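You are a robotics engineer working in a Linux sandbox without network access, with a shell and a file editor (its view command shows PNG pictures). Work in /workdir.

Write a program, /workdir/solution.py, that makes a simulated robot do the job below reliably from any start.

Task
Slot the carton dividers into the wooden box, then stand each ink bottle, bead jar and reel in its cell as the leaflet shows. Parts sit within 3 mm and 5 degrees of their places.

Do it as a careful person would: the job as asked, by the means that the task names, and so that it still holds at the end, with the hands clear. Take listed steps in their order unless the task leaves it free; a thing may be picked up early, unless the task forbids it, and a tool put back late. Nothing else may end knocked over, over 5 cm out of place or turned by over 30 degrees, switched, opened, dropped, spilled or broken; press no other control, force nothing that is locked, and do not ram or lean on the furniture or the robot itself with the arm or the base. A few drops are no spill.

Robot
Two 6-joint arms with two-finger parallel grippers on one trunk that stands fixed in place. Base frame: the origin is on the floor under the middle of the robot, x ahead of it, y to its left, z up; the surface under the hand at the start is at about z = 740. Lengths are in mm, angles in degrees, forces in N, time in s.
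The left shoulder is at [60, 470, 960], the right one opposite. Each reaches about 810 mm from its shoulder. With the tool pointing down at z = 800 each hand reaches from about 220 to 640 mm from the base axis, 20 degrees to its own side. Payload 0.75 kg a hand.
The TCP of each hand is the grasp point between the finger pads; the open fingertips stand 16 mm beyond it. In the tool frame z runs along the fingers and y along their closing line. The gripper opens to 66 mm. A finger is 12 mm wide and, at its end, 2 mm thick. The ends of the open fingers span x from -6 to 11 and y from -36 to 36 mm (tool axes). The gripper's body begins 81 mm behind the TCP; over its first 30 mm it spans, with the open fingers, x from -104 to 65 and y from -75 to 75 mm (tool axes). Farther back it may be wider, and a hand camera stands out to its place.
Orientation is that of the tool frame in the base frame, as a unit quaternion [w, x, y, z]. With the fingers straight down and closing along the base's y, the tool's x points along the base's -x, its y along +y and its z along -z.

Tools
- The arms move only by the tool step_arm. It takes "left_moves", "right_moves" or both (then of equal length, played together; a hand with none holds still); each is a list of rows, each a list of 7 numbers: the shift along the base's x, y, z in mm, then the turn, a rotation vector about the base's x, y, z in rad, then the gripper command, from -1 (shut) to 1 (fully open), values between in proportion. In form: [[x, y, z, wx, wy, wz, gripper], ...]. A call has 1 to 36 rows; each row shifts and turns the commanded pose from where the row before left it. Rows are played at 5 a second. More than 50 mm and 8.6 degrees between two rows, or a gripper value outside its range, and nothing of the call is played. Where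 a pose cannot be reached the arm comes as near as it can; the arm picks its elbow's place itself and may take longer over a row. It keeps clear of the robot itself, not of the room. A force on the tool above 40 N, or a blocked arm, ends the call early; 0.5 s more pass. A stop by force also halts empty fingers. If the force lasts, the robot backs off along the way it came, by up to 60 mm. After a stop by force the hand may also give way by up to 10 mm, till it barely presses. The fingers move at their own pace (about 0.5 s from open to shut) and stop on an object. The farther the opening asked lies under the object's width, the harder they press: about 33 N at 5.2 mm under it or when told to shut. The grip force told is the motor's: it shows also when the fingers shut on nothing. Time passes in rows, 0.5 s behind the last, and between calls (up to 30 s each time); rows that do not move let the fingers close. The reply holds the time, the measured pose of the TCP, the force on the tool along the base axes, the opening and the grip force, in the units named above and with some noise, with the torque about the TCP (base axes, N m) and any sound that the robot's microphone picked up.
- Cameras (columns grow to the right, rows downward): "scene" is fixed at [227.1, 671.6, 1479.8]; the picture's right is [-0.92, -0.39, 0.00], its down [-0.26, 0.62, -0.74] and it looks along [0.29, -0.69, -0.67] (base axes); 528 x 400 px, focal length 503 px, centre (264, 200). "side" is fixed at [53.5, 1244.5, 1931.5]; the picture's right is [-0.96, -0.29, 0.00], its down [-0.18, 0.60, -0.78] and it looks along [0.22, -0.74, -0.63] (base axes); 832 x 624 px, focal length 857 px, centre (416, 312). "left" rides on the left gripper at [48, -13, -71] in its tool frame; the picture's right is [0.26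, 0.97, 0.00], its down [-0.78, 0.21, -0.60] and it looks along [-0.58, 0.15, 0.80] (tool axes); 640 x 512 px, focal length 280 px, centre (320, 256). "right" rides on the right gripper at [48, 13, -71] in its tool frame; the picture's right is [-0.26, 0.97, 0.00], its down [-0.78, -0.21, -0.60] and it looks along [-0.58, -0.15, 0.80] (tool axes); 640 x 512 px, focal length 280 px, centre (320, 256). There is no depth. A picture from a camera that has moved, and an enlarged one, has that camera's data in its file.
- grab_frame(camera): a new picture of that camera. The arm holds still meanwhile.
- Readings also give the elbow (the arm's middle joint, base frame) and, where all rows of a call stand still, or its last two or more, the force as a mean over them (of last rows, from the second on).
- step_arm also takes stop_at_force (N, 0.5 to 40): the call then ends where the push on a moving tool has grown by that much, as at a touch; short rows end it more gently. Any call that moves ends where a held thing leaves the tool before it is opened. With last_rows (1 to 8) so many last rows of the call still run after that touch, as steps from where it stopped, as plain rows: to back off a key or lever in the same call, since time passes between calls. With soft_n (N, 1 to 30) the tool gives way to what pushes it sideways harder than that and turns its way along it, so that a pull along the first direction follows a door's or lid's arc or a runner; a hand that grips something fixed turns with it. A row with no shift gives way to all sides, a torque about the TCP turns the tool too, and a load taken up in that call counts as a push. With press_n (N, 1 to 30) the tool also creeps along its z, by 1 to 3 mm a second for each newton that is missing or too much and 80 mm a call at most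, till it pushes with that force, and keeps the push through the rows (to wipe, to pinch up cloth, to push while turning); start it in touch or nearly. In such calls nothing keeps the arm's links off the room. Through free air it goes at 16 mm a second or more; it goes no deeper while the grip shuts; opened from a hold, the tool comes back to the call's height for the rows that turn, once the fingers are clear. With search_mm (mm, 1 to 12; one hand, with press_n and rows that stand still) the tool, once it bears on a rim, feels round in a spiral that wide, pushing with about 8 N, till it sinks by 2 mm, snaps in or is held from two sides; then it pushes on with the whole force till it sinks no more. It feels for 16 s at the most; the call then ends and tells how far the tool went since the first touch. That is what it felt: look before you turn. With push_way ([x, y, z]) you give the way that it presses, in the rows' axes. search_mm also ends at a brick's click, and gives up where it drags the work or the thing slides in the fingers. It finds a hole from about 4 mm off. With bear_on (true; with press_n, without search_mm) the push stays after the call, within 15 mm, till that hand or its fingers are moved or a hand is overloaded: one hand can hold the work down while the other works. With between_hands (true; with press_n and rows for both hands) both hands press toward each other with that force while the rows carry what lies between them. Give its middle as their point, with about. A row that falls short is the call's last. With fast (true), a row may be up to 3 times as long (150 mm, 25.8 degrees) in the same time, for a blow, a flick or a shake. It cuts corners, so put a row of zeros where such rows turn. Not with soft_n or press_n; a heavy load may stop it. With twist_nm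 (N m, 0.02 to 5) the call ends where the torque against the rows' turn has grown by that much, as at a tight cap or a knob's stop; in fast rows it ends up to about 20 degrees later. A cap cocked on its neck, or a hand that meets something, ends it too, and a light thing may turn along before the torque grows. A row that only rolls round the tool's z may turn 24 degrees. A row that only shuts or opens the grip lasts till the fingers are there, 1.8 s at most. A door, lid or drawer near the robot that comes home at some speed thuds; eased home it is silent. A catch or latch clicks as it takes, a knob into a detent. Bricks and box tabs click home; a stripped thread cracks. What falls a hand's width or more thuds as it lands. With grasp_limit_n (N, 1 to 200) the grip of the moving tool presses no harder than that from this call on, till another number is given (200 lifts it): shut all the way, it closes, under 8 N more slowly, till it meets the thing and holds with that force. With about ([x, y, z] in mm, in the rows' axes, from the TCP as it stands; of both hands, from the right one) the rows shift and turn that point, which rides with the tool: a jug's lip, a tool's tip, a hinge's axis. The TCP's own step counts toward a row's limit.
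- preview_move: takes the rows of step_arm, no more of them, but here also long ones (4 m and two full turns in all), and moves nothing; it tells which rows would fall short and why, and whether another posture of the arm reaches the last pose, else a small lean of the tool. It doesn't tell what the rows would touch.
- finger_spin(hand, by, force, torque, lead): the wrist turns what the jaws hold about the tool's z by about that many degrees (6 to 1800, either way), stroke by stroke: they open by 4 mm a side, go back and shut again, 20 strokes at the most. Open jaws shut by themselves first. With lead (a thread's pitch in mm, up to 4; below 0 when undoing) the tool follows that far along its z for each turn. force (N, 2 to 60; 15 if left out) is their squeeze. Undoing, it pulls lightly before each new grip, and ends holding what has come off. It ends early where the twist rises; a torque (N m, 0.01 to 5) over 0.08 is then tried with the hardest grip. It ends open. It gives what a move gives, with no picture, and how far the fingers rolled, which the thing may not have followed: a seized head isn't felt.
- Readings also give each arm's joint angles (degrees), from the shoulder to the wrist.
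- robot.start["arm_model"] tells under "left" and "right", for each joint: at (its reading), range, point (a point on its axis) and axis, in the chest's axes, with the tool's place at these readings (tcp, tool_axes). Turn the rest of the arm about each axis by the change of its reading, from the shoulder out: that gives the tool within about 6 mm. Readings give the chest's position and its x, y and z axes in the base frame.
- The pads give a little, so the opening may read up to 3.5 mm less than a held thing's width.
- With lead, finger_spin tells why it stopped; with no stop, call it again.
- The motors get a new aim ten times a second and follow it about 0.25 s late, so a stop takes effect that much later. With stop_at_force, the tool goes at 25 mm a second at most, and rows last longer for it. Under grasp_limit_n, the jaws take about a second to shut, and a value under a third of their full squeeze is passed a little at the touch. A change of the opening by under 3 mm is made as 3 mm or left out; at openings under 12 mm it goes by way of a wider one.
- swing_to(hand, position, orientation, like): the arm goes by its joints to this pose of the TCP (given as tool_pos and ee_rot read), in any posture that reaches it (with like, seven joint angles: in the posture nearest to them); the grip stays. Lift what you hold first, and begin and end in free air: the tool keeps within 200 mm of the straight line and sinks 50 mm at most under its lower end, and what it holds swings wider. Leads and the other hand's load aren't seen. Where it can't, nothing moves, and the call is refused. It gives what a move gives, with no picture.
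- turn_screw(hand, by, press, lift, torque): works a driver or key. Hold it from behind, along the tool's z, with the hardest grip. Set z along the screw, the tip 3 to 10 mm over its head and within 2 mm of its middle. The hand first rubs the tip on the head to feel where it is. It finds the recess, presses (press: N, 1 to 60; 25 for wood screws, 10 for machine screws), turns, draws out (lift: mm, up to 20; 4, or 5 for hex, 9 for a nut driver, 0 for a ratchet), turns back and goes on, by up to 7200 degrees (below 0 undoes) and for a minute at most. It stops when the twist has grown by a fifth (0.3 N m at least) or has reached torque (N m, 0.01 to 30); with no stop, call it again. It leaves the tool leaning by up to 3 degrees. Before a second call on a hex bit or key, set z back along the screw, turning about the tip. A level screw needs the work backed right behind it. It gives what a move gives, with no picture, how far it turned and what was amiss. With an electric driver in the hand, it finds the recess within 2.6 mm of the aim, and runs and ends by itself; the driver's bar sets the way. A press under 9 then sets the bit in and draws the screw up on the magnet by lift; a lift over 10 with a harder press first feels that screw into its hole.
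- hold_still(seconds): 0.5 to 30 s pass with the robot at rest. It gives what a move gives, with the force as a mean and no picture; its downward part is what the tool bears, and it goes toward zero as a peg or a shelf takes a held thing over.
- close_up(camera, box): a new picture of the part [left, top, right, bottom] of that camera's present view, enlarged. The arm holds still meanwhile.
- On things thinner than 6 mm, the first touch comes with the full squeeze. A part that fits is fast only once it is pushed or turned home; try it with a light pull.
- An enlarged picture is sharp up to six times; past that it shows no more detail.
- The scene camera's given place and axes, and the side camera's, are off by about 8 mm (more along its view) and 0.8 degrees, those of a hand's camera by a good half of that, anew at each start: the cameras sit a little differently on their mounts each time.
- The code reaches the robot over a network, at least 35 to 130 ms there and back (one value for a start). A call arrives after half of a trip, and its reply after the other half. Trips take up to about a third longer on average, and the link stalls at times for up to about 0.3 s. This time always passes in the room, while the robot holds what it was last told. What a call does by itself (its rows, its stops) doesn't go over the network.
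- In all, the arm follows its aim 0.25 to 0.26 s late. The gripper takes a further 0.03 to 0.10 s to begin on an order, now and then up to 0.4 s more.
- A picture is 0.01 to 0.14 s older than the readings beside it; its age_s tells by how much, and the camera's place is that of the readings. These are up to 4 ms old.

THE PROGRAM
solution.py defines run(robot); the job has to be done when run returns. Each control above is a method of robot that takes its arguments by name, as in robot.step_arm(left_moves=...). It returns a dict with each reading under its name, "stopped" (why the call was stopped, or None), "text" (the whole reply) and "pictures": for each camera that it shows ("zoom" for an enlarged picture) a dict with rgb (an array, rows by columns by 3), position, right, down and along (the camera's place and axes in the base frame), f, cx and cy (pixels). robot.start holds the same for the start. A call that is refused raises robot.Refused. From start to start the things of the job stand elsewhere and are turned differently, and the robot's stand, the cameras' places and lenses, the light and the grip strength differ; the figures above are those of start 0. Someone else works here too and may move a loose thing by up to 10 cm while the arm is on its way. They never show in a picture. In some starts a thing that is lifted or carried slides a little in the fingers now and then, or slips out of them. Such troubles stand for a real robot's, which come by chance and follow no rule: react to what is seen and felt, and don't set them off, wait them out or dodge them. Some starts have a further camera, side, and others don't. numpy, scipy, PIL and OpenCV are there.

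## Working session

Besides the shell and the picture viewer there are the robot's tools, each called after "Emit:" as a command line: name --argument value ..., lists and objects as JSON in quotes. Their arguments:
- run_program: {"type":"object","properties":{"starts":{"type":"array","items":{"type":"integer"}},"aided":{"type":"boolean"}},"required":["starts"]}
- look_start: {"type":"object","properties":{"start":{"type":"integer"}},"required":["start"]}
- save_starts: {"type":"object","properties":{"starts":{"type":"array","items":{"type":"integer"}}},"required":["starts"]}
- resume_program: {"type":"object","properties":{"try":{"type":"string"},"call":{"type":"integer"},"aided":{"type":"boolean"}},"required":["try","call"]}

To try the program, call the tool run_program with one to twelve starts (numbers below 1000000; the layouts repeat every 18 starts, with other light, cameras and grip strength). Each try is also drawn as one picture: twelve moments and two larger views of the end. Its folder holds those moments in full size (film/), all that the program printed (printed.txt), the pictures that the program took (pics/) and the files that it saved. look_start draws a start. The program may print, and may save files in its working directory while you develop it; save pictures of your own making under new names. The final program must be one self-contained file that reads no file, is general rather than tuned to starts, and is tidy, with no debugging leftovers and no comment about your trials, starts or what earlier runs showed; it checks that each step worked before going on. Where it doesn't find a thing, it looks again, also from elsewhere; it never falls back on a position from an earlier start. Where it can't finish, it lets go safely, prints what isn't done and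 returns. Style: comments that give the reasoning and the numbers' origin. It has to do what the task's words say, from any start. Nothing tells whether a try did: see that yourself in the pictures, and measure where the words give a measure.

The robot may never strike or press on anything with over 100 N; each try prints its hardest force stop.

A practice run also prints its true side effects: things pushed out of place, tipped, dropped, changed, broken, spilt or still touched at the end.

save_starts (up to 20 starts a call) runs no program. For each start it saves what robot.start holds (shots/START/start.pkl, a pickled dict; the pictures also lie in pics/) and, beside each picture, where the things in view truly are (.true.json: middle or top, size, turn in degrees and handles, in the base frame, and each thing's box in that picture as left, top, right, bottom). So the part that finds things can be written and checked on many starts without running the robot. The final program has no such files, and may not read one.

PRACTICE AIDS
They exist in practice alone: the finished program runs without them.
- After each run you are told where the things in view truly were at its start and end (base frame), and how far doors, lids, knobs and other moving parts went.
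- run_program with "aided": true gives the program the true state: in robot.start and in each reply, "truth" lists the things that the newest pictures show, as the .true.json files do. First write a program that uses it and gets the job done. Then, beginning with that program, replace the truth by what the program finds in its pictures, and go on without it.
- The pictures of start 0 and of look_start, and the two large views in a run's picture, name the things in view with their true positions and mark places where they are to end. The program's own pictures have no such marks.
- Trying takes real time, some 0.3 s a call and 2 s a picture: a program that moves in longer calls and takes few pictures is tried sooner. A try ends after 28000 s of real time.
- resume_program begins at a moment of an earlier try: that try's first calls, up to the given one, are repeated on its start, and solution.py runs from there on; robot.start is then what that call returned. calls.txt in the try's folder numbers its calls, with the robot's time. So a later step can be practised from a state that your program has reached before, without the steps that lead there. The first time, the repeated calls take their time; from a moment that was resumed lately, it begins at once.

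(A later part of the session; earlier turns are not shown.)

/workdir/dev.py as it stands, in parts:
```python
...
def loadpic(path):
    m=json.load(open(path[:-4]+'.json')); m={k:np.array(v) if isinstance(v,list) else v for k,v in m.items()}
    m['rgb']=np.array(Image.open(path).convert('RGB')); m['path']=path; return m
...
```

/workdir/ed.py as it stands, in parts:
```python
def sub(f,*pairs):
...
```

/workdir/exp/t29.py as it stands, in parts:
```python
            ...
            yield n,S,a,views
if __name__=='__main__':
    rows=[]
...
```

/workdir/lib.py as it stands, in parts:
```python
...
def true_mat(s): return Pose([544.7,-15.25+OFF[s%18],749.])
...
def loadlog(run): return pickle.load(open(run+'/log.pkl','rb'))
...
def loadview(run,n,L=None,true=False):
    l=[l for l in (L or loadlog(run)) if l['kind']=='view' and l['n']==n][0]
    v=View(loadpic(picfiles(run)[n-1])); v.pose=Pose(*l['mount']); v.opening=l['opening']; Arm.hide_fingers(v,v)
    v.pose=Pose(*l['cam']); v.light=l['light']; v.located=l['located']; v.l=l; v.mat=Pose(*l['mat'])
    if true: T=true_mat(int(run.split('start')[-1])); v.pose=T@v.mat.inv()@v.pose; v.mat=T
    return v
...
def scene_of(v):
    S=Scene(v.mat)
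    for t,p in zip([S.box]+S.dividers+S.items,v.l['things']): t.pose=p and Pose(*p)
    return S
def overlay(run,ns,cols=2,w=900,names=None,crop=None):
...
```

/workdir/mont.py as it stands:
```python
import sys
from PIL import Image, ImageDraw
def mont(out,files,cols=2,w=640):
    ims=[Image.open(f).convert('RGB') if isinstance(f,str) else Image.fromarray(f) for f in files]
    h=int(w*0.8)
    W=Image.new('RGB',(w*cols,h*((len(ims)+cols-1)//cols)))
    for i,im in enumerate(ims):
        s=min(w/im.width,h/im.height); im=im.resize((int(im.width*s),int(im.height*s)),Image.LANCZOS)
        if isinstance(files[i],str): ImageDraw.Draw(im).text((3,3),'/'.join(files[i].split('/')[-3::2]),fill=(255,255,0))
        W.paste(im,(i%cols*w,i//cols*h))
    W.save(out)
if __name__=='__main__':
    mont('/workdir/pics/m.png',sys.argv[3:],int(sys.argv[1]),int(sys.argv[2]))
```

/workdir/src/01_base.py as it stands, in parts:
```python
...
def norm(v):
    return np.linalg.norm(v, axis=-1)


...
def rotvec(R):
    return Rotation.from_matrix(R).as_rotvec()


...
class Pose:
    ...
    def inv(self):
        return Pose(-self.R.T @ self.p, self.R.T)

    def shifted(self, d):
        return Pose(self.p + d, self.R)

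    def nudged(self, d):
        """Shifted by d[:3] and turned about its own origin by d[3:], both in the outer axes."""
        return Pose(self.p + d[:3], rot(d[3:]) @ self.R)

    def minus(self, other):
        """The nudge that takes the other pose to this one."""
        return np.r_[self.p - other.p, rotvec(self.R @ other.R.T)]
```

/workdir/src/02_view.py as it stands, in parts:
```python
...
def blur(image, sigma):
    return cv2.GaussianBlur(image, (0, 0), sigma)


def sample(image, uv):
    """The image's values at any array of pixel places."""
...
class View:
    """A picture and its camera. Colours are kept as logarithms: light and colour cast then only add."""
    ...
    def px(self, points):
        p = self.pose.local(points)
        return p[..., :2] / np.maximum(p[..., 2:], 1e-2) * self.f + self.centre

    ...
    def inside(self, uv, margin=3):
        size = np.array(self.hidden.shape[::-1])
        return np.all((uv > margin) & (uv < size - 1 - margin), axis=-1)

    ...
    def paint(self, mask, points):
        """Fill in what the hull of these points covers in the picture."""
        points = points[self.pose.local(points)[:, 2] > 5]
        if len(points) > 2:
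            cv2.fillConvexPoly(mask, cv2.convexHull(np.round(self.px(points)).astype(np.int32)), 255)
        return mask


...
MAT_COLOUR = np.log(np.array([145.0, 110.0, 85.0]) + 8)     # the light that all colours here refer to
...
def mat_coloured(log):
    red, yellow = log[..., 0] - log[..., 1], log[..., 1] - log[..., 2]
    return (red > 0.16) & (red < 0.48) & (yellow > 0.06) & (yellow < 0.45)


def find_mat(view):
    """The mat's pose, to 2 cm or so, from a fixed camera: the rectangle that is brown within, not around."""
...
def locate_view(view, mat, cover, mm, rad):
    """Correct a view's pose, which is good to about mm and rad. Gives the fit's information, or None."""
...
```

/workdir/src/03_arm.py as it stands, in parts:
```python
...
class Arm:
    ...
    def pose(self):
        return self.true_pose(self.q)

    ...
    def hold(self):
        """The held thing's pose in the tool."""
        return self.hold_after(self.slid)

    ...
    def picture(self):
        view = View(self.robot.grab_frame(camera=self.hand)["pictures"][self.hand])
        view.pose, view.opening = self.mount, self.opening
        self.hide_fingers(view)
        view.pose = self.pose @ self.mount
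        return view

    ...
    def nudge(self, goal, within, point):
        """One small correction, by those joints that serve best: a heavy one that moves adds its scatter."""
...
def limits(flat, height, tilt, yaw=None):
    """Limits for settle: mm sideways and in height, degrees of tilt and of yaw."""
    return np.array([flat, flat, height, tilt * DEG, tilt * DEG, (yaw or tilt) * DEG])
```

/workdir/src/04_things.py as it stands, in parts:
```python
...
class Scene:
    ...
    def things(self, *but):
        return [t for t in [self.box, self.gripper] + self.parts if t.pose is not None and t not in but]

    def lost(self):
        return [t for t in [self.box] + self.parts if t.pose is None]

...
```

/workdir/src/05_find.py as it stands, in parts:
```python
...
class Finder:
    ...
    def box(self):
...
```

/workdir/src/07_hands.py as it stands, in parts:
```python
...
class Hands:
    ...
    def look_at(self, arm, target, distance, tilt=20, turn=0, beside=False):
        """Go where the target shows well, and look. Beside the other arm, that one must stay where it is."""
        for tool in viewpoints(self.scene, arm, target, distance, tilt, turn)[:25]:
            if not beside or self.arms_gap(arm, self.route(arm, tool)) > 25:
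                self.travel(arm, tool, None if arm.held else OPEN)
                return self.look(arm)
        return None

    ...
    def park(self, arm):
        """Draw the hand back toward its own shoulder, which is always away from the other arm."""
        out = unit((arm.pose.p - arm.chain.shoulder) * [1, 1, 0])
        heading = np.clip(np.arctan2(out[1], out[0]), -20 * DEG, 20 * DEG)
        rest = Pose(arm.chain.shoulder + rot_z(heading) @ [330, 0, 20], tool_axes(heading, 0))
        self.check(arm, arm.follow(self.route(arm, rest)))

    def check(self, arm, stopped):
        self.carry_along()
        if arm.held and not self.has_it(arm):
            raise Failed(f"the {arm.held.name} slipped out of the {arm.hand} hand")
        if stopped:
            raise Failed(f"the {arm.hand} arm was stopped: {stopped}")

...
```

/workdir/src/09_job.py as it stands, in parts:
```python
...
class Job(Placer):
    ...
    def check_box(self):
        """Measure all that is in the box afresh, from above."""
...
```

```bash
cd /workdir && cat src/08_job* src/00_dev.py ed.py build.py
```

```text
# ---------------------------------------------------------------- putting the parts in

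ALLOWED = 3.0       # how far a part may be from its place, by the task
GOOD = 1.9          # and by the pictures: the rest is left for the error of measuring


class Placer(Hands):
    """The ways in which a hop ends. Each begins with the part in the hand."""

    def as_planned(self, hop):
        """Whether the part still sits in the fingers about as the plan has it."""
        hold, planned = hop.arm.hold, hop.grasp.tool
        return norm(hold.local(PAD) - planned(PAD)) < 4 and hold.R[:, 2] @ planned.R[2] > np.cos(6 * DEG)

    def hand_over(self, divider, hop):
        giver, taker = hop.arm, hop.arm.partner
        self.travel(giver, hop.end @ giver.hold.inv())
        self.watch(giver, divider.centre)
        if not self.inspect(giver):
            raise Failed("the divider can't be made out in the hand")
        if not self.as_planned(hop):
            return
        onward = plan_taking_over(self.scene, taker, divider, divider.pose, giver.pose)
        if not onward:
            raise Failed("the other hand can't get at the divider")
        giver.gripped = giver.gripped @ divider.pose.inv() @ onward.start
        # The open fingers straddle the divider's plane, so within that plane they can't hit it.
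        goal = onward.start @ onward.grasp.tool
        back = -divider.pose.R[:, 0] * np.sign(divider.pose.R[1, 0] * taker.sign)
        waiting = goal.shifted(70 * back + 35 * Z)
        if self.arms_gap(taker, self.route(taker, waiting)) < 15:
            self.park(taker)
        self.check(taker, taker.follow(self.route(taker, waiting), opening=40))
        self.look(taker)
        self.move(taker, goal.shifted(22 * Z))
        self.move(taker, goal, 6)
        self.look(giver)
        self.measure_hold(giver, [self.look(taker)])
        self.check(giver, None)
        self.check(taker, taker.set_grip(28, CARD + 2 * GAPE))
        self.grip(taker, divider, onward.grasp)
        self.let_go(giver)
        giver.set_grip(30)
        self.move(giver, giver.pose.shifted(30 * Z - 50 * back))
        self.park(giver)
        self.check(taker, None)

    def slot_in(self, divider, hop):
        """The grooves leave only 1 mm lengthwise. So one end goes in first, and is drawn up against its wall."""
        arm, box = hop.arm, self.scene.box
        seat, corner = box.pose.inv() @ hop.end, -divider.half * X

        def tool(inward, over_rim, other_end_higher=0):
            R = rot_y(-other_end_higher / (2 * divider.half))
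            return box.pose @ seat @ Pose(corner + [inward, 0, CARD_HEIGHT + over_rim] - R @ corner, R) @ arm.hold.inv()

        def heights():
            """Of the two ends over the floor."""
            if not self.inspect(arm):
                raise Failed("the divider can't be made out in the hand")
            ends = (box.pose @ seat).local(divider.pose([corner, -corner]))
            say("  ends", ends - [corner, -corner], arm.force)  #DEV
            return ends[:, 2]

        def lower(mm, *goals):
            self.check(arm, arm.through([tool(*goal) for goal in goals], mm))
            return heights()
        self.travel(arm, tool(0, 0))
        self.watch(arm, box.pose(seat.p + RIM * Z), hop.end.R[:, 1])
        heights()
        if not self.as_planned(hop):
            return
        for attempt in range(4):
            draw = -1.5 - attempt * 0.7
            lower(8, (1.5, 12, 16))
            self.move(arm, tool(1.5, 5, 16), 4)
            self.settle(arm, tool(1.5, 5, 16), limits(0.9, 2.5, 0.8, 0.4), arm.hold(corner / 2), 5)
            if (lower(3, (1.5, -8, 16))[0] < CARD_HEIGHT - 3
                    and lower(2, (draw, -8, 16), (draw, -8, 8), (draw, -9, 0)).max() < CARD_HEIGHT - 3
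                    and any(lower(3, (0, -CARD_HEIGHT + short)).max() < 4 for short in (1, -1))):
                break
            self.move(arm, arm.pose.shifted(Z * max(2, MAT_Z + RIM + 6 - divider.pose(divider.hull)[:, 2].min())), 4)
        else:
            raise Failed("the divider does not go into its grooves")
        if all(self.scene.error(other) < IN_CELL for other in self.scene.dividers):
            self.return_box(arm, seat)
        self.let_go(arm)
        divider.pose = box.pose @ seat
        self.rise(arm)
        views = [self.zoom(arm.partner, box), self.look(arm)]
        self.confirm(box, views, 1.2)
        self.measure_seat(divider, views)

    def return_box(self, arm, seat):
        """Slotting in draws the loose box along by a few mm. The last divider, just off the floor, serves to put it back."""
        box = self.scene.box
        for _ in range(6):
            if norm(box.home(box.hull) - box.pose(box.hull)).max() > 1:
                play = np.clip(box.home(seat.p) - box.pose(seat.p), -0.4, 0.4)      # of the divider in its grooves
                goal = (box.home @ seat @ arm.hold.inv()).shifted(play + 2.5 * Z)
                self.check(arm, arm.nudge(goal, limits(0.3, 1.2, 0.6, 0.15), arm.hold.p))
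                self.inspect(arm)
                say("  box off", box.pose.minus(box.home) * [1, 1, 1, 0, 0, 57.3], arm.miss(goal, arm.hold.p) * [1, 1, 1, 57.3, 57.3, 57.3])  #DEV

    def measure_seat(self, divider, views):
        """The grooves leave a divider nothing but to stand too high, at one end or both."""
        def fitted(height):
            fit = fit_edges(lambda x, view: outline_at(divider, seat @ Pose(Z * height).nudged(x), view),
                            [0.3, 0.3, 2, 0.01, 0.02, 0.002], views, (6, 3, 2), self.scene.in_sight(divider))
            return fit.share - 0.02 * height, fit.shown, seat @ Pose(Z * height).nudged(fit.x)
        seat = self.scene.box.pose @ divider.home
        share, shown, pose = max(map(fitted, (0, 2.5, 5)), key=lambda found: found[0])
        say("  seat", share, shown, seat.local(pose([-divider.half * X, divider.half * X])))  #DEV
        if share > 0.4:
            divider.pose = pose
        elif shown > 30:
            divider.lose()

    def carrying_to(self, hop, end, height):
        """The tool's pose for the item at that height over its end pose, as it now sits in the fingers."""
        planned, hold = (end @ hop.grasp.tool).R, hop.arm.hold
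        R = rot(turn_between(planned @ hold.R[:, 2], end.R[:, 2])) @ planned
        return Pose(end.p + Z * height - R @ hold.p, R)

    def set_down(self, thing, hop):
        arm = hop.arm
        self.travel(arm, self.carrying_to(hop, hop.end, 0))
        self.measure_hold(arm, [self.look(arm)])
        if not self.as_planned(hop):
            return
        self.move(arm, self.carrying_to(hop, hop.end, 10), 10)
        self.measure_hold(arm, [self.look(arm)])
        self.check(arm, arm.through([self.carrying_to(hop, hop.end, -1)], 3))
        self.let_go(arm)
        thing.pose = hop.end
        self.rise(arm)
        self.confirm(thing, [self.look(arm)])

    def lay_down(self, arm):
        """The last resort: lower the thing onto a free spot, however it sits in the fingers."""
        thing, scene = arm.held, self.scene
        for place, lean in itertools.product(resting_places(scene, thing), (0, 20, 40)):
            spot, toward = place.pose.p, place.pose.p - arm.chain.shoulder
            R = tool_axes(np.arctan2(toward[1], toward[0]), lean * DEG)
            tool = self.raised(arm, Pose(spot - R @ arm.hold(thing.middle), R), spot[2] + 2)
            if (np.isfinite(posture_cost(arm, tool) + room_cost(scene, arm, tool, arm.width + 2 * LET_GO, thing))
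                    and scene.distance((tool @ arm.hold)(thing.skin), thing).min() > 8):
                self.travel(arm, tool)
                self.check(arm, arm.through([tool], 5))
                self.let_go(arm)
                thing.lose()
                self.rise(arm)
                return

    def stand_in_cell(self, item, hop):
        arm, box = hop.arm, self.scene.box

        def tool(height):
            return self.carrying_to(hop, Pose(box.pose(item.home.p), hop.end.R), height)
        self.travel(arm, tool(0))
        self.watch(arm, box.pose(60 * Z))
        self.inspect(arm)
        if not self.as_planned(hop):
            return
        self.move(arm, tool(CARD_HEIGHT + 9), 10)
        self.inspect(arm)
        if not self.as_planned(hop):
            return
        self.settle(arm, tool(CARD_HEIGHT + 9), limits(1.5, 4, 1.5), arm.hold.p, 4)
        self.check(arm, arm.through([tool(5)], 6))
        self.inspect(arm)
        if norm(item.pose.p - box.pose(item.home.p)) > 13:
            raise Failed(f"the {item.name} does not go into its cell")
        for last_try in (False, False, True):
            self.move(arm, tool(0.5), 2)
            self.settle(arm, tool(0.5), limits(0.6, 1.5, 1.2), arm.hold.p, 4)
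            say("  down", arm.miss(tool(0), arm.hold.p) * [1, 1, 1, 57.3, 57.3, 57.3], arm.force)  #DEV
            grasp = Grasp(Pose(box.pose(item.home.p), hop.end.R).inv() @ tool(0), arm.width)
            self.let_go(arm)
            item.pose = Pose(box.pose(item.home.p), hop.end.R)
            views = [self.zoom(arm.partner, item), self.look(arm)]
            self.confirm(box, views, 1.2)
            self.confirm(item, views, 1.5)
            say("  placed", box.pose.local(item.pose.p) - item.home.p)  #DEV
            if self.scene.error(item) < GOOD - 0.3 or last_try:
                break
            self.grip(arm, item, grasp)
            self.move(arm, tool(3), 2)
        self.rise(arm)


import pickle, time  #DEV
LOG = []  #DEV
CLOCK = [0.0, 0]  #DEV
def note(kind, arm=None, **k):  #DEV
    if "reply" in k:  #DEV
        r = k.pop("reply"); CLOCK[0] = r.get("t", CLOCK[0]); odd = [l for l in r["text"].split("\n") if l and not l.startswith(("left_", "right_", "chest", "t:", "left joints", "right joints", "stops so far", "hardest press"))]  #DEV
        k.update(stopped=r["stopped"], text=odd); STOPS[0] += bool(r["stopped"])  #DEV
        if odd: print("   !!", CLOCK, odd)  #DEV
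        if CLOCK[0] > 2500 or STOPS[0] > 6: raise Abort()  #DEV
    if arm is not None:  #DEV
        P = arm.pose; k.update(hand=arm.hand, q=arm.q.copy(), aim=arm.aim_q.copy(), p=P.p, R=P.R, opening=arm.opening, squeeze=arm.squeeze, force=arm.force, trim=arm.trim.copy(), mount=(arm.mount.p, arm.mount.R))  #DEV
    LOG.append(dict(kind=kind, t=CLOCK[0], call=CLOCK[1], **k))  #DEV
def say(*a):  #DEV
    import numpy as np  #DEV
    print("%.0f/%d p%d" % (CLOCK[0], CLOCK[1], NPIC[0]), *[(str(np.round(v, 2).tolist()).replace(",", "") if isinstance(v, (np.ndarray, float, np.floating)) else v) for v in a])  #DEV
NPIC = [0]; STOPS = [0]  #DEV
class Abort(Exception): pass  #DEV
class Spy:  #DEV
    def __init__(s, robot): s.r = robot; s.start = robot.start; s.Refused = robot.Refused; s.truth = None  #DEV
    def __getattr__(s, n):  #DEV
        def f(**k):  #DEV
            CLOCK[1] += 1; r = getattr(s.r, n)(**k)  #DEV
            if n in ("grab_frame", "close_up"): NPIC[0] += 1  #DEV
            s.truth = r.get("truth") or s.truth  #DEV
            return r  #DEV
        return f  #DEV
def noteview(job, arm, v, **k):  #DEV
    S = job.scene; note("view", arm, n=NPIC[0], cam=(v.pose.p, v.pose.R), light=v.light, mat=(S.mat.p, S.mat.R), located=v.located, things=[t.pose and (t.pose.p, t.pose.R) for t in [S.box] + S.dividers + S.items], held=arm.held and arm.held.name, **k)  #DEV
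def hopstr(h):  #DEV
    if h is None: return "NONE"  #DEV
    t = h.grasp.tool; return "%s%d%s x%d h%d>%s(%.1f)" % (h.arm.hand[0].upper(), round(np.arccos(-t.R[2, 2]) / DEG), "E" if abs(t.R[2, 1]) > .9 else "f" if t.R[1, 1] < 0 else "", t(PAD)[0], t(PAD)[2], "" if h.last else "%d,%d%s" % (*h.end.p[:2], "" if h.end.R[2, 2] > .5 else "L"), h.cost)  #DEV
def dump(): pickle.dump(LOG, open("log.pkl", "wb"))  #DEV
def sub(f,*pairs):
    import glob
    p=glob.glob(f'/workdir/src/{f}*')[0] if f[0].isdigit() else f; t=open(p).read()
    for a,b in zip(pairs[::2],pairs[1::2]):
        if isinstance(a,tuple): i=t.index(a[0]); j=t.index(a[1],i+1) if a[1] else len(t); t=t[:i]+b+t[j:]
        else:
            assert t.count(a)==1,(t.count(a),a); t=t.replace(a,b)
    open(p,'w').write(t)
import sys,glob
final='--final' in sys.argv; extra=[a for a in sys.argv[1:] if a!='--final']
F=sorted(glob.glob('/workdir/src/[0-9]*.py')); F=[F[1],F[0]]+F[2:]+extra
t=''.join(open(f).read() for f in F)
if final: t=''.join(l for l in t.splitlines(True) if not l.rstrip().endswith('#DEV')).rstrip()+'\n'
compile(t,'s','exec'); open('/workdir/solution.py','w').write(t); print(len(t.splitlines()),'lines')
```

```bash
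cd /workdir && cp -r src keep/src_021 && ./py - <<'E'
from ed import sub
sub('02', ('def mat_coloured(log):','def find_mat'), '''def mat_coloured(log):
    """Which colours, with the camera's cast taken out, are about as brown as the mat."""
    red, yellow = log[..., 0] - log[..., 1], log[..., 1] - log[..., 2]
    return (red > 0.16) & (red < 0.48) & (yellow > 0.06) & (yellow < 0.45)


''',
'''        smooth, grey = blur(view.log, 1.5), view.log.mean(2)
        level = smooth.mean(2)
''','''        smooth, grey, uv = blur(view.log, 1.5), view.log.mean(2), view.px(self.at)
        # Cameras differ in their cast, so the mat's colour is taken from the brownish places where it should be.
        colours = sample(smooth, uv)
        brownish = view.inside(uv) & (sample(cover, uv) == 0) & (colours[:, 0] - colours[:, 2] > 0.22)
        self.light = np.median(np.r_[colours[brownish], [MAT_COLOUR]], 0) - MAT_COLOUR
        level = smooth.mean(2)
''',
'bare = mat_coloured(smooth) & (slope','bare = mat_coloured(smooth - self.light) & (slope',
'brown = mat_coloured(sample(self.smooth, uv))','brown = mat_coloured(sample(self.smooth, uv) - self.light)')
E
ls exp; ls runs | grep -E '^02[01]'; cat dev.py | head -40
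```

```text
calib.py
candA.pkl
candB.pkl
col.pkl
collect.py
drop.py
ends.py
errs.pkl
feats.pkl
fing.py
first.py
geo.py
grid.py
ident.py
ident_a.py
inject.py
letgo.pkl
ov.py
prev.py
prev2.py
sag.py
score.py
stop.py
surv.py
t1.py
t10.py
t11.py
t12.py
t13.py
t14.py
t15.py
t16.py
t17.py
t18.py
t19.py
t2.py
t20.py
t21.py
t22.py
t23.py
t24.py
t25.py
t26.py
t27.py
t28.py
t29.py
t3.py
t30.py
t31.py
t32.py
t33.py
t34.py
t35.py
t36.py
t37.py
t4.py
t5.py
t6.py
t7.py
t8.py
t9.py
tri.py
020_start13
020_start2
020_start3
020_start32
021_start140
021_start141
021_start142
021_start143
021_start144
021_start145
021_start146
021_start147
021_start148
021_start150
021_start155
021_start157
import numpy as np, pickle, json, glob, cv2, sys
from PIL import Image
from mont import mont
np.set_printoptions(suppress=True,linewidth=170,precision=2)
def loadpic(path):
    m=json.load(open(path[:-4]+'.json')); m={k:np.array(v) if isinstance(v,list) else v for k,v in m.items()}
    m['rgb']=np.array(Image.open(path).convert('RGB')); m['path']=path; return m
def picn(run,n,cam='*'): return loadpic(glob.glob(f'{run}/pics/{n:03d}_{cam}.png')[0])
def rect(rgb,C,R,f,cx,cy,z,x0,x1,y0,y1,res):
    X,Y=np.meshgrid(np.arange(x0,x1,res),np.arange(y0,y1,res),indexing='ij')
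    P=(np.stack([X,Y,np.full_like(X,z)],-1)-C)@R
    w=np.maximum(P[...,2],1e-3)
    return cv2.remap(rgb,(P[...,0]/w*f+cx-.5).astype('f4'),(P[...,1]/w*f+cy-.5).astype('f4'),cv2.INTER_LINEAR)
def rectp(p,*a): return rect(p['rgb'],p['position'],np.stack([p['right'],p['down'],p['along']],1),p['f'],p['cx'],p['cy'],*a)
def show(im): Image.fromarray(im).save('/workdir/pics/m.png')
def picn(run,n,cam='*'):
    L=[l['n'] for l in pickle.load(open(run+'/log.pkl','rb')) if l['kind']=='pic']
    F=[f for f in sorted(glob.glob(f'{run}/pics/*.png'),key=lambda f:int(f.split('/')[-1].split('_')[0])) if '/000_' not in f]
    return loadpic(F[L.index(n)])
```

```bash
cd /workdir && diff keep/src_021/02_view.py src/02_view.py; cat > exp/t38.py <<'E'
# replay locate_view on logged views, from the logged expected pose
from lib import *
import sys
def replay(run,hand,N=25,cast=None,bl=0,noise=0,step=1):
    L=loadlog(run); out=[]; rng=np.random.default_rng(0)
    V=[l for l in L if l['kind']=='view' and l['hand']==hand and not l.get('zoom')]
    for l in V[::step][:N]:
        v=loadview(run,l['n'],L); S=scene_of(v); ref=v.pose
        if cast is not None:
            im=v.rgb*np.array(cast,'f4')
            if bl: im=blur(im,bl)
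            im=np.clip(im+rng.normal(size=im.shape)*noise,0,255).astype('u1')
            v.rgb=im; v.log=np.log(im.astype('f4')+8); v.smooth=blur(v.log,.8)
        v.pose=ref.nudged(-l['moved'])
        m=v.hidden.copy()
        for t in S.things(): v.paint(m,t.pose(t.hull))
        k=V.index(l); mm,rad=(16,.05) if k==0 or '141' in run and hand=='left' else (5,.02) if k<4 else (3,.01)
        ok=locate_view(v,S.mat,m,mm,rad) is not None
        out.append((l['n'],l['by']=='grid',ok,norm(v.pose.p-ref.p) if ok else 0))
    return np.array(out,float)
if __name__=='__main__':
    for run,h in (('runs/021_start141','left'),('runs/019_start116','left'),('runs/021_start144','left'),('runs/021_start140','right')):
        o=replay(run,h,40); print(run,h,o[:,1].sum(),o[:,2].sum(),len(o)); print(o[:,3].round(1))
E
./py exp/t38.py
```

```text
155a156
>     """Which colours, with the camera's cast taken out, are about as brown as the mat."""
187c188,192
<         smooth, grey = blur(view.log, 1.5), view.log.mean(2)
---
>         smooth, grey, uv = blur(view.log, 1.5), view.log.mean(2), view.px(self.at)
>         # Cameras differ in their cast, so the mat's colour is taken from the brownish places where it should be.
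>         colours = sample(smooth, uv)
>         brownish = view.inside(uv) & (sample(cover, uv) == 0) & (colours[:, 0] - colours[:, 2] > 0.22)
>         self.light = np.median(np.r_[colours[brownish], [MAT_COLOUR]], 0) - MAT_COLOUR
190c195
<         bare = mat_coloured(smooth) & (slope < 0.035) & (cover == 0)    # real edges are steeper than the lines
---
>         bare = mat_coloured(smooth - self.light) & (slope < 0.035) & (cover == 0)    # real edges are steeper than the lines
244c249
<         brown = mat_coloured(sample(self.smooth, uv))
---
>         brown = mat_coloured(sample(self.smooth, uv) - self.light)
runs/021_start141 left 5.0 37.0 40
[31.4 30.4 31.9 33.3 33.8 33.3 31.4 31.5 29.8 32.  34.3 60.2  0.  63.9 62.6 60.2 62.6 56.3 56.4 54.2 60.   0.  63.9 62.7 59.8 63.3 59.7 59.4 59.4 59.6 61.3 39.  39.6
 40.3  0.  60.5 58.8 60.2 60.7 59.1]
runs/019_start116 left 29.0 29.0 40
[0.1 0.1 0.  0.  0.1 0.  0.1 0.1 0.6 0.  0.  0.  0.  0.  0.  0.  0.  0.  0.  0.3 0.1 0.  0.  0.  0.  0.  0.  0.  0.7 0.5 0.3 0.  0.  0.  0.2 2.4 0.3 0.  0.  0. ]
runs/021_start144 left 35.0 40.0 40
[0.1 0.2 0.5 0.1 0.1 0.  0.1 0.1 0.2 0.1 0.  0.  0.1 0.1 0.1 0.2 0.  0.  0.2 0.  0.  0.1 0.3 0.1 0.5 0.  0.  0.2 0.3 0.1 0.  0.  0.  0.2 0.7 0.4 0.4 0.4 0.3 0.2]
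runs/021_start140 right 40.0 40.0 40
[0.  0.3 0.1 0.1 0.1 0.  0.1 0.  0.1 0.2 0.  0.  0.  0.  0.  0.  0.  0.  0.  1.2 0.5 0.5 0.2 0.  0.1 0.1 0.  0.  0.  0.  0.  0.  0.1 0.  0.  0.  0.  0.  0.  0. ]
```

```bash
cd /workdir && ./py - <<'E'
import sys; sys.path.insert(0,'exp')
from t38 import *
o=replay('runs/019_start116','left',40); bad=o[o[:,2]==0,0].astype(int); print(bad)
overlay('runs/019_start116',list(bad[::3][:4]),2,640,names=['zzz'])
E
```

```text
[25 29 31 33 35 45 47 49 51 87 89]
```

View /workdir/pics/m.png

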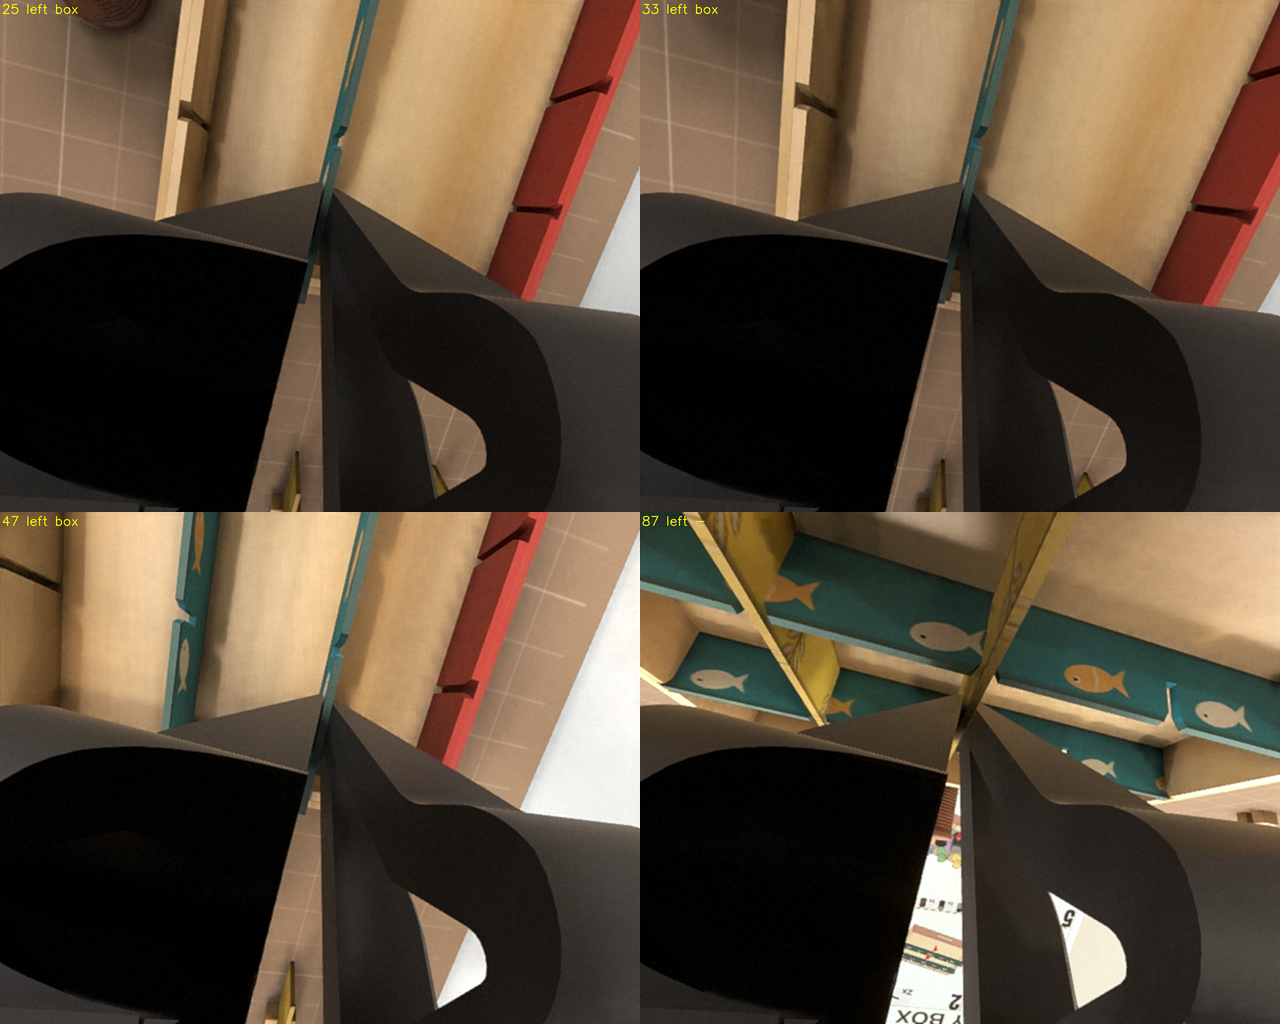

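```bash
cd /workdir && ./py - <<'E'
import sys; sys.path.insert(0,'exp')
from t38 import *
for run,h in (('runs/021_start140','right'),('runs/021_start143','left'),('runs/021_start145','right')):
    for cast,bl,no in (([1,1,1],0,0),([.87,1,1.1],0,0),([1.12,1,.88],0,0),([.9,1,.9],0,0),([1.1,1,1.12],0,0),([1,1,1],1.0,3),([.6,.6,.6],.5,3),([1.4,1.4,1.4],.5,2)):
        o=replay(run,h,14,cast,bl,no); print(run[-3:],h,cast,bl,no,o[:,1].sum(),o[:,2].sum(),o[:,3].max().round(1))
E
```

```text
140 right [1, 1, 1] 0 0 14.0 14.0 0.3
140 right [0.87, 1, 1.1] 0 0 14.0 14.0 0.3
140 right [1.12, 1, 0.88] 0 0 14.0 14.0 0.3
140 right [0.9, 1, 0.9] 0 0 14.0 14.0 0.3
140 right [1.1, 1, 1.12] 0 0 14.0 14.0 0.3
140 right [1, 1, 1] 1.0 3 14.0 14.0 1.3
140 right [0.6, 0.6, 0.6] 0.5 3 14.0 14.0 1.1
140 right [1.4, 1.4, 1.4] 0.5 2 14.0 14.0 0.2
143 left [1, 1, 1] 0 0 14.0 14.0 0.1
143 left [0.87, 1, 1.1] 0 0 14.0 11.0 1.6
143 left [1.12, 1, 0.88] 0 0 14.0 14.0 0.2
143 left [0.9, 1, 0.9] 0 0 14.0 14.0 0.2
143 left [1.1, 1, 1.12] 0 0 14.0 14.0 0.2
143 left [1, 1, 1] 1.0 3 14.0 14.0 0.7
143 left [0.6, 0.6, 0.6] 0.5 3 14.0 14.0 0.5
143 left [1.4, 1.4, 1.4] 0.5 2 14.0 14.0 0.2
145 right [1, 1, 1] 0 0 14.0 14.0 1.1
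145 right [0.87, 1, 1.1] 0 0 14.0 14.0 1.0
145 right [1.12, 1, 0.88] 0 0 14.0 14.0 1.2
145 right [0.9, 1, 0.9] 0 0 14.0 14.0 1.1
145 right [1.1, 1, 1.12] 0 0 14.0 14.0 1.0
145 right [1, 1, 1] 1.0 3 14.0 14.0 1.9
145 right [0.6, 0.6, 0.6] 0.5 3 14.0 14.0 1.7
145 right [1.4, 1.4, 1.4] 0.5 2 14.0 14.0 0.9
```

```bash
cd /workdir && ./py - <<'E'
from ed import sub
sub('02','''    log = sample(blur(view.log, 1), uv)
    level = log.mean(-1)
    pale = (log[..., 0] - log[..., 2] < 0.3) & (level > np.median(level[view.inside(uv)]))
    vote = ((mat_coloured(log) * 1.0 - pale) * view.inside(uv)).astype(np.float32)
''','''    log, seen = sample(blur(view.log, 1), uv), view.inside(uv)
    bright = seen & (log.mean(-1) > np.median(log[seen].mean(-1)))
    log = log - np.median(log[bright], 0) + TABLE_TINT      # the brighter half is mostly table, and tells the cast
    pale = bright & (log[..., 0] - log[..., 2] < 0.3)
    vote = ((mat_coloured(log) & seen) * 1.0 - pale).astype(np.float32)
''','''here refer to
''','''here refer to
TABLE_TINT = np.array([0.05, 0, -0.05])                     # in that light, the table is a slightly warm white
''')
E
cat > exp/t37.py <<'E'
from lib import *
rows=[]
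F=sorted(glob.glob('runs/01[5789]_*/pics/000_scene.png')+glob.glob('runs/021_*/pics/000_scene.png'))
for f in F:
    s=int(f.split('start')[1].split('/')[0]); p=loadpic(f); T=true_mat(s)
    o=[]
    for cast in ([1,1,1],[.9,1,1.08],[1.08,1,.9],[.92,1,.92],[1.07,1,1.07]):
        q=dict(p); q['rgb']=np.clip(p['rgb']*cast,0,255).astype(np.uint8); v=View(q)
        m=find_mat(v); o.append(norm(m.p-T.p)+abs(rotvec(m.R)[2])*300)
    rows.append(np.r_[s,o])
R=np.array(rows); print(len(R),R.mean(0),R.std(0),R.min(0),R.max(0),sep='\n'); print(R[(R[:,1:]>50).any(1)])
E
time ./py exp/t37.py
```

```text
60
[94.8  19.   18.85 18.81 18.95 18.81]
[40.81  9.7   9.55  9.6   9.54  9.6 ]
[0.   0.39 0.39 0.39 0.39 0.39]
[157.    45.82  45.82  45.82  45.82  45.82]
[]
real	1m47.623s
user	1m46.204s
sys	0m1.311s
```

```bash
cd /workdir && ./py - <<'E'
from ed import sub
sub('03','''    def hold_after(self, slid):''','''    @property
    def practised(self):
        """Four postures seen in pictures bring the model to within 3 mm or so."""
        return len(self.samples) >= 4

    def hold_after(self, slid):''')
sub('07','''        view, practice = arm.picture(), len(arm.samples)
''','''        view = arm.picture()
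''','''        mm, rad = (16, 0.05) if practice == 0 else (5, 0.02) if practice < 4 else (3, 0.01)
''','''        mm, rad = (3, 0.01) if arm.practised else (5, 0.02) if arm.samples else (16, 0.05)
''','elif practice >= 4 and self.scene.box.pose','elif arm.practised and self.scene.box.pose')
sub('09',('''        for enough in (0.62, 0.52):
''','''        self.unfound = scene.lost()'''),'''        for enough in (0.62, 0.52):
            if scene.lost() or not self.ready():
                views += self.tour()
                self.find_in(views, enough)
''','''    def find_in(self, views, enough):''','''    def ready(self):
        """Nothing is handled unless the box is found and both hands know where they are."""
        return self.scene.box.pose and all(arm.practised for arm in self.arms)

    def tour(self):
        """Pictures of the whole mat and its surroundings, from other angles each time."""
        views, (shift, swing) = [], ((0, 0), (50, -35), (-30, 30))[self.tours % 3]
        for arm in self.arms:
            views += [self.look_at(arm, self.scene.mat([x + shift, -arm.sign * (y - shift), 20]), 290, 10, turn + swing)
                      for x, y, turn in self.TOUR]
            self.park(arm)
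            if not arm.practised:
                print(f"The {arm.hand} hand can't make out the mat's grid.")
        self.tours += 1
        return views

    def find_in(self, views, enough):''',
'where it last was, then everywhere, from other angles each time.','where it last was, then everywhere.',
'if not part.pose or not scene.box.pose or failures','if not part.pose or not self.ready() or failures',
'''                if self.scene.box.pose:
                    self.check_box()''','''                if self.ready():
                    self.check_box()''')
E
for s in 140 142 143 144 145 146 147 148 150 155 157; do echo $s; grep -E 'box off|errors' runs/021_start$s/printed.txt | cut -c1-210; done; cat exp/t36.py
```

```text
140
278/203 p92   box off [-1.55 0.65 -0.14 0.0 0.0 0.35] [1.36 -0.67 1.29 0.34 0.26 0.08]
279/206 p94   box off [-0.54 0.16 -0.13 0.0 0.0 -0.09] [0.05 -0.08 1.67 0.27 0.8 -0.06]
1049/729 p279 errors [0.38 0.17 0.34 0.43 0.45 1.35 1.63 1.74 1.11 1.06 1.18 1.0 1.13 1.16 0.36 0.57 0.24] [-20.03 0.5 -0.24] [0.0 0.0 -0.18]
142
489/375 p157   box off [-5.43 -0.47 -0.16 0.0 0.0 -2.63] [3.61 -0.97 0.67 0.47 -0.01 0.27]
492/378 p159   box off [-5.01 -0.16 -0.15 0.0 0.0 -2.69] [2.98 -2.34 0.37 -0.61 0.52 -0.03]
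496/381 p161   box off [-4.37 -0.31 -0.14 0.0 0.0 -2.53] [-0.22 -1.5 0.44 0.14 -0.06 0.05]
499/384 p163   box off [-4.16 0.01 -0.14 0.0 0.0 -2.48] [0.03 -0.86 -0.56 -0.06 1.02 0.16]
500/387 p165   box off [-4.1 -0.05 -0.14 0.0 0.0 -2.39] [0.18 -1.38 -0.49 0.05 0.86 -0.21]
501/390 p167   box off [-4.07 -0.13 -0.15 0.0 0.0 -2.38] [0.03 -1.21 -0.34 0.01 0.76 -0.16]
1067/825 p315 errors [0.18 0.28 0.46 0.36 0.49 1.24 1.6 1.22 0.89 1.59 1.33 0.7 1.45 0.38 0.26 1.04 0.72] [-23.86 -0.42 -0.19] [0.0 0.0 -2.2]
143
937/660 p260 errors [0.17 0.6 0.24 0.33 0.34 0.93 1.09 0.27 1.01 0.96 1.48 0.82 0.91 1.04 1.07 0.43 1.45] [-20.09 0.52 -0.23] [0.0 0.0 -0.13]
144
397/274 p118   box off [-3.37 -1.54 -0.14 0.0 0.0 -1.03] [3.07 1.81 -1.09 -0.55 0.31 0.5]
398/277 p120   box off [-2.7 -1.66 -0.14 0.0 0.0 -1.3] [1.67 2.17 -1.17 -0.17 0.61 0.46]
400/280 p122   box off [-2.67 -1.55 -0.14 0.0 0.0 -1.17] [1.56 1.91 -1.59 -0.32 0.94 0.31]
401/283 p124   box off [-2.9 -1.69 -0.14 0.0 0.0 -1.31] [1.17 1.89 0.42 -0.52 1.08 0.08]
402/286 p126   box off [-2.8 -1.52 -0.14 0.0 0.0 -1.05] [1.31 1.23 0.66 -0.7 0.96 0.33]
403/289 p128   box off [-1.9 -1.36 -0.14 0.0 0.0 -0.91] [0.65 1.32 -0.52 -0.61 1.31 -0.21]
995/721 p280 errors [0.38 0.39 0.34 0.4 0.43 1.49 0.99 1.44 1.09 0.68 0.96 0.71 0.67 0.29 0.6 0.95 0.48] [-21.6 -0.83 -0.23] [0.0 0.0 -0.97]
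145
290/223 p101   box off [0.73 0.18 -0.14 0.0 0.0 -0.34] [-0.75 -0.83 2.29 -0.43 -0.21 0.13]
291/226 p103   box off [0.45 0.25 -0.14 0.0 0.0 -0.25] [-0.46 -0.28 -1.06 0.62 -0.35 -0.11]
292/229 p105   box off [0.11 0.66 -0.15 0.0 0.0 -0.14] [0.85 -0.93 -0.16 0.92 -0.71 -0.13]
1001/725 p274 errors [0.15 0.07 0.4 0.46 0.35 0.58 1.25 1.54 1.63 0.46 1.37 1.2 0.66 0.72 0.3 0.74 1.47] [-20.49 1.07 -0.25] [0.0 0.0 0.08]
146
297/202 p89   box off [-0.77 -0.14 -0.17 0.0 0.0 0.61] [1.01 0.5 2.06 0.19 0.27 -0.57]
298/205 p91   box off [-0.78 -0.16 -0.16 0.0 0.0 0.59] [1.0 0.19 2.1 -0.01 0.29 -0.11]
299/208 p93   box off [-0.76 -0.16 -0.16 0.0 0.0 0.59] [0.99 0.2 2.06 -0.06 0.33 -0.18]
300/211 p95   box off [-0.42 -0.26 -0.16 0.0 0.0 0.48] [0.53 0.7 1.97 0.05 0.44 -0.14]
302/214 p97   box off [-0.01 -0.37 -0.16 0.0 0.0 0.31] [-0.04 0.53 1.78 -0.42 0.83 0.24]
1024/686 p264 errors [0.32 0.21 0.36 0.25 0.34 1.15 1.68 0.9 1.2 0.41 0.92 1.2 1.24 0.63 0.51 1.05 0.34] [-19.57 0.02 -0.24] [0.0 0.0 0.2]
147
1151/747 p287 errors [0.19 0.03 0.43 0.3 0.39 1.31 1.75 0.63 0.93 0.62 1.12 0.91 0.84 0.35 0.51 1.57 0.55] [-19.6 0.95 -0.21] [0.0 0.0 -0.06]
148
386/272 p120   box off [-1.14 -2.71 -0.16 0.0 0.0 -0.3] [0.32 2.84 1.8 -0.08 0.66 0.14]
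387/275 p122   box off [-0.9 -2.41 -0.15 0.0 0.0 -0.33] [0.97 2.32 1.62 -0.46 0.76 0.34]
388/278 p124   box off [-0.9 -2.37 -0.15 0.0 0.0 -0.3] [1.06 2.34 1.03 -0.63 1.32 0.3]
389/281 p126   box off [-1.19 -1.28 -0.15 0.0 0.0 -0.2] [1.36 1.29 0.69 -1.11 1.46 0.36]
390/284 p128   box off [-1.94 -0.3 -0.15 0.0 0.0 -0.06] [2.69 0.17 0.73 -0.22 0.29 0.04]
392/287 p130   box off [-2.32 0.51 -0.15 0.0 0.0 0.06] [2.25 -0.5 0.28 -0.49 0.63 -0.07]
985/689 p280 errors [0.28 0.24 0.37 0.43 0.47 0.6 0.95 1.42 0.96 0.53 0.71 1.39 1.28 0.77 1.14 1.02 0.57] [-22.09 1.02 -0.25] [0.0 0.0 -0.03]
150
1021/687 p261 errors [0.03 0.03 0.49 0.34 0.32 0.78 0.54 0.55 0.41 0.63 0.94 0.88 0.75 0.93 0.53 1.05 0.97] [-19.33 0.77 -0.21] [0.0 0.0 0.29]
155
439/320 p130   box off [-1.44 -1.07 -0.16 0.0 0.0 -0.75] [0.5 0.33 -0.43 -0.69 1.46 0.19]
440/323 p132   box off [-1.35 -0.99 -0.16 0.0 0.0 -0.74] [0.88 0.74 0.24 -0.15 1.83 0.32]
441/326 p134   box off [-1.34 -0.98 -0.16 0.0 0.0 -0.74] [0.7 0.77 0.36 -0.27 2.12 0.2]
442/329 p136   box off [-0.38 -0.37 -0.17 0.0 0.0 -0.73] [-0.16 0.28 0.15 -0.16 2.5 -0.32]
443/332 p138   box off [-0.36 -0.35 -0.18 0.0 0.0 -0.73] [-0.75 0.26 0.17 -0.09 2.48 -0.17]
444/335 p140   box off [-0.36 -0.38 -0.18 0.0 0.0 -0.71] [-0.79 0.35 0.38 -0.3 2.32 -0.14]
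950/718 p280 errors [0.25 0.3 0.4 0.3 0.32 0.16 0.86 1.1 0.89 0.72 0.95 0.97 1.1 0.78 0.66 0.51 0.81] [-20.11 -0.09 -0.16] [0.0 0.0 -0.66]
157
284/201 p90   box off [-1.67 -0.14 -0.19 0.0 0.0 -0.12] [2.42 0.4 0.04 -0.07 0.81 -0.02]
286/204 p92   box off [-1.65 -0.16 -0.19 0.0 0.0 -0.12] [1.59 0.82 -0.02 -0.02 0.81 0.18]
287/207 p94   box off [-1.05 -0.4 -0.19 0.0 0.0 -0.32] [0.8 0.93 -0.3 -0.16 1.21 -0.15]
288/210 p96   box off [-1.04 -0.43 -0.19 0.0 0.0 -0.33] [0.67 1.25 0.6 0.03 1.25 0.25]
289/213 p98   box off [-0.98 -0.4 -0.19 0.0 0.0 -0.34] [0.75 1.01 0.5 -0.09 1.44 0.03]
290/216 p100   box off [-0.97 -0.41 -0.19 0.0 0.0 -0.33] [0.7 0.88 0.45 -0.21 1.58 -0.1]
1028/742 p277 errors [0.47 0.43 0.45 0.32 0.17 1.19 1.11 1.44 0.65 0.18 1.44 1.15 0.95 0.37 0.82 0.4 0.73] [-20.65 0.06 -0.26] [0.0 0.0 -0.46]
from lib import *
for s,a,b in ((142,154,171),(144,116,131),(148,118,133),(155,128,143)):
    run=f'runs/021_start{s}'; L=loadlog(run); print(s); home=None
    for l in L:
        if l['kind']=='view' and l['things'][0] and home is None: home=Pose(*l['things'][0])
        if l['kind']=='view' and a<l['n']<b and not l.get('by'):
            B=Pose(*l['things'][0]); D=Pose(*l['things'][5]); seat=B@Pose([0,45,5])
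            e=seat.local(D([-69*X,69*X])); e=e[np.argsort(e[:,0])]-[-69*X,69*X]
            print(l['n'],(B.minus(home)*[1,1,1,0,0,57.3])[[0,1,5]],e.ravel(), home.local(D.p)-[0,45,5], np.arctan((home.R.T@D.R)[1,0]/(home.R.T@D.R)[0,0])/DEG)
```

```bash
cd /workdir && ./py exp/t36.py; grep -n "home" src/04_things.py src/05_find.py; grep -n "def move_box" -A14 src/04_things.py
```

```text
142
156 [-9.05 -2.04 -2.67] [3.57 0.81 2.23 3.45 6.55 2.34] [-3.23  1.19  2.11] -0.28278312898308655
158 [-5.43 -0.47 -2.63] [0.85 0.05 1.96 0.69 6.57 3.25] [-2.42  2.61  2.44] 0.07073837197621406
160 [-5.01 -0.16 -2.69] [ 3.25 -0.82  2.5   3.09  5.67  2.36] [0.38 1.94 2.28] 0.006430963790519616
162 [-4.37 -0.31 -2.53] [ 2.55 -1.04  2.05  2.42  4.57  4.32] [0.19 1.19 3.04] -0.20064682962488187
164 [-4.16  0.01 -2.48] [ 2.62 -1.34  2.29  2.46  4.98  4.48] [0.41 1.57 3.25] 0.14647916836950772
166 [-4.1  -0.05 -2.39] [ 2.52 -1.35  2.23  2.36  4.93  4.19] [0.29 1.49 3.07] 0.21383449034506113
168 [-4.07 -0.13 -2.38] [-0. -0.  0. -0. -0.  0.] [-2.2  -0.28 -0.15] -2.3771283403428813
144
117 [-3.76 -1.51 -0.86] [ 0.44 -0.72  3.23  0.43  0.04  3.92] [-2.7  -1.76  3.44] -0.5453243501468183
119 [-3.37 -1.54 -1.03] [ 1.32 -1.07  3.24  1.31  0.2   4.67] [-1.29 -1.92  3.82] -0.503342150224066
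121 [-2.7  -1.66 -1.3 ] [ 0.5  -0.87  3.3   0.46  1.55  5.63] [-1.23 -1.27  4.33] -0.2971254280655253
123 [-2.67 -1.55 -1.17] [ 0.95 -1.23  1.02  0.9   1.32  3.61] [-0.86 -1.46  2.18] -0.10595627473434067
125 [-2.9  -1.69 -1.31] [ 1.05 -0.38  0.92  1.01  2.03  3.42] [-0.87 -0.82  2.03] -0.3086360920014128
127 [-2.8  -1.52 -1.05] [ 1.83 -0.92  1.86  1.76  2.11  5.12] [-0.22 -0.89  3.35] 0.21056607445409897
129 [-1.9  -1.36 -0.91] [-0.  0.  0.  0.  0.  0.] [-1.21 -1.31 -0.14] -0.9137477494206232
148
119 [-1.12 -2.74 -0.33] [1.03 0.12 0.18 1.02 0.57 1.67] [ 0.23 -2.43  0.77] -0.14074324516655834
121 [-1.14 -2.71 -0.3 ] [0.23 0.92 0.34 0.22 0.83 2.19] [-0.6  -1.87  1.11] -0.3399622353825231
123 [-0.9  -2.41 -0.33] [0.05 0.55 0.13 0.01 0.58 3.25] [-0.55 -1.87  1.54] -0.3159891944985023
125 [-0.9  -2.37 -0.3 ] [-0.54  1.47  0.48 -0.58  1.39  3.93] [-1.16 -0.96  2.05] -0.3326854932095107
127 [-1.19 -1.28 -0.2 ] [-1.06  1.25  1.85 -1.07  1.53  2.64] [-2.07  0.08  2.09] -0.08027579201585941
129 [-1.94 -0.3  -0.06] [-0.2   0.91  1.58 -0.2   1.18  3.  ] [-2.09  0.69  2.14] 0.049640426240837116
131 [-2.32  0.51  0.06] [ 0.  0.  0.  0. -0.  0.] [-2.38  0.45 -0.15] 0.05602301093265312
155
129 [-4.02 -2.22  0.03] [3.8  2.22 1.47 3.75 1.53 4.78] [-0.27 -0.34  2.97] -0.25628273555184294
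131 [-1.44 -1.07 -0.75] [0.51 0.6  0.2  0.43 1.63 4.71] [-0.37  0.03  2.29] -0.31611252715056265
133 [-1.35 -0.99 -0.74] [ 0.48 -0.02 -0.06  0.38  1.28  5.03] [-0.33 -0.37  2.32] -0.1995598598051853
135 [-1.34 -0.98 -0.74] [ 1.34 -0.46 -0.37  1.19  2.04  5.56] [ 0.51 -0.21  2.43] 0.29972730106408546
137 [-0.38 -0.37 -0.73] [ 0.53 -0.54 -0.18  0.38  1.62  5.85] [0.66 0.16 2.66] 0.1643120010226714
139 [-0.36 -0.35 -0.73] [ 0.34 -0.74 -0.29  0.21  1.35  5.29] [ 0.48 -0.06  2.32] 0.14281918442120956
141 [-0.36 -0.38 -0.71] [-0. -0.  0. -0. -0.  0.] [ 0.2  -0.39 -0.18] -0.7064591727344918
src/04_things.py:20:        self.home = None            # a part's place in the box's frame; for the box, where it was found
src/04_things.py:178:            self.dividers[-1].home = Pose([x * PITCH, 0, FLOOR], rot_z(-np.pi / 2))
src/04_things.py:181:            self.dividers[-1].home = Pose([0, y * PITCH, FLOOR])
src/04_things.py:185:                self.items[-1].home = Pose([(1 - row) * PITCH, (1.5 - column) * PITCH, FLOOR])
src/04_things.py:221:        seen = (self.box.pose @ part.home).inv() @ part.pose
src/05_find.py:159:                box.home = box.home if box.home and norm(box.home.p - pose.p) < 10 else pose
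209:    def move_box(self, pose):
210-        """The box is loose, and what is in it goes along."""
211-        before = self.box.pose = self.box.pose or self.box.last_pose
212-        for part in self.parts:
213-            if self.error(part) < IN_CELL:
214-                part.pose = pose @ before.inv() @ part.pose
215-        self.box.pose = pose
216-
217-    def error(self, part):
218-        """How far a part is from its place, in mm; infinite if it leans by more than 3 degrees."""
219-        if part.pose is None or self.box.pose is None:
220-            return np.inf
221-        seen = (self.box.pose @ part.home).inv() @ part.pose
222-        aligned = min(seen.R[2, 2], abs(seen.R[0, 0]) if isinstance(part, Divider) else 1)
223-        return norm(seen.p) if aligned > np.cos(3 * DEG) else np.inf
```

```bash
cd /workdir && ./py - <<'E'
from ed import sub
sub('08',('''        box = self.scene.box
        for _ in range(6):''','''                self.check(arm, arm.nudge(goal, limits(0.3'''),'''        box, give = self.scene.box, limits(2.5, 0, 0, 4)
        for _ in range(10):
            if norm(box.home(box.hull) - box.pose(box.hull)).max() > 1:
                # The hand leads the box by the play in the grooves and the give of the fingers.
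                lead = np.clip(arm.held.pose.minus(box.pose @ seat), -give, give)
                goal = (box.home @ seat).nudged(lead).shifted(2.5 * Z) @ arm.hold.inv()
''')
E
python3 build.py
```

```text
2304 lines
```

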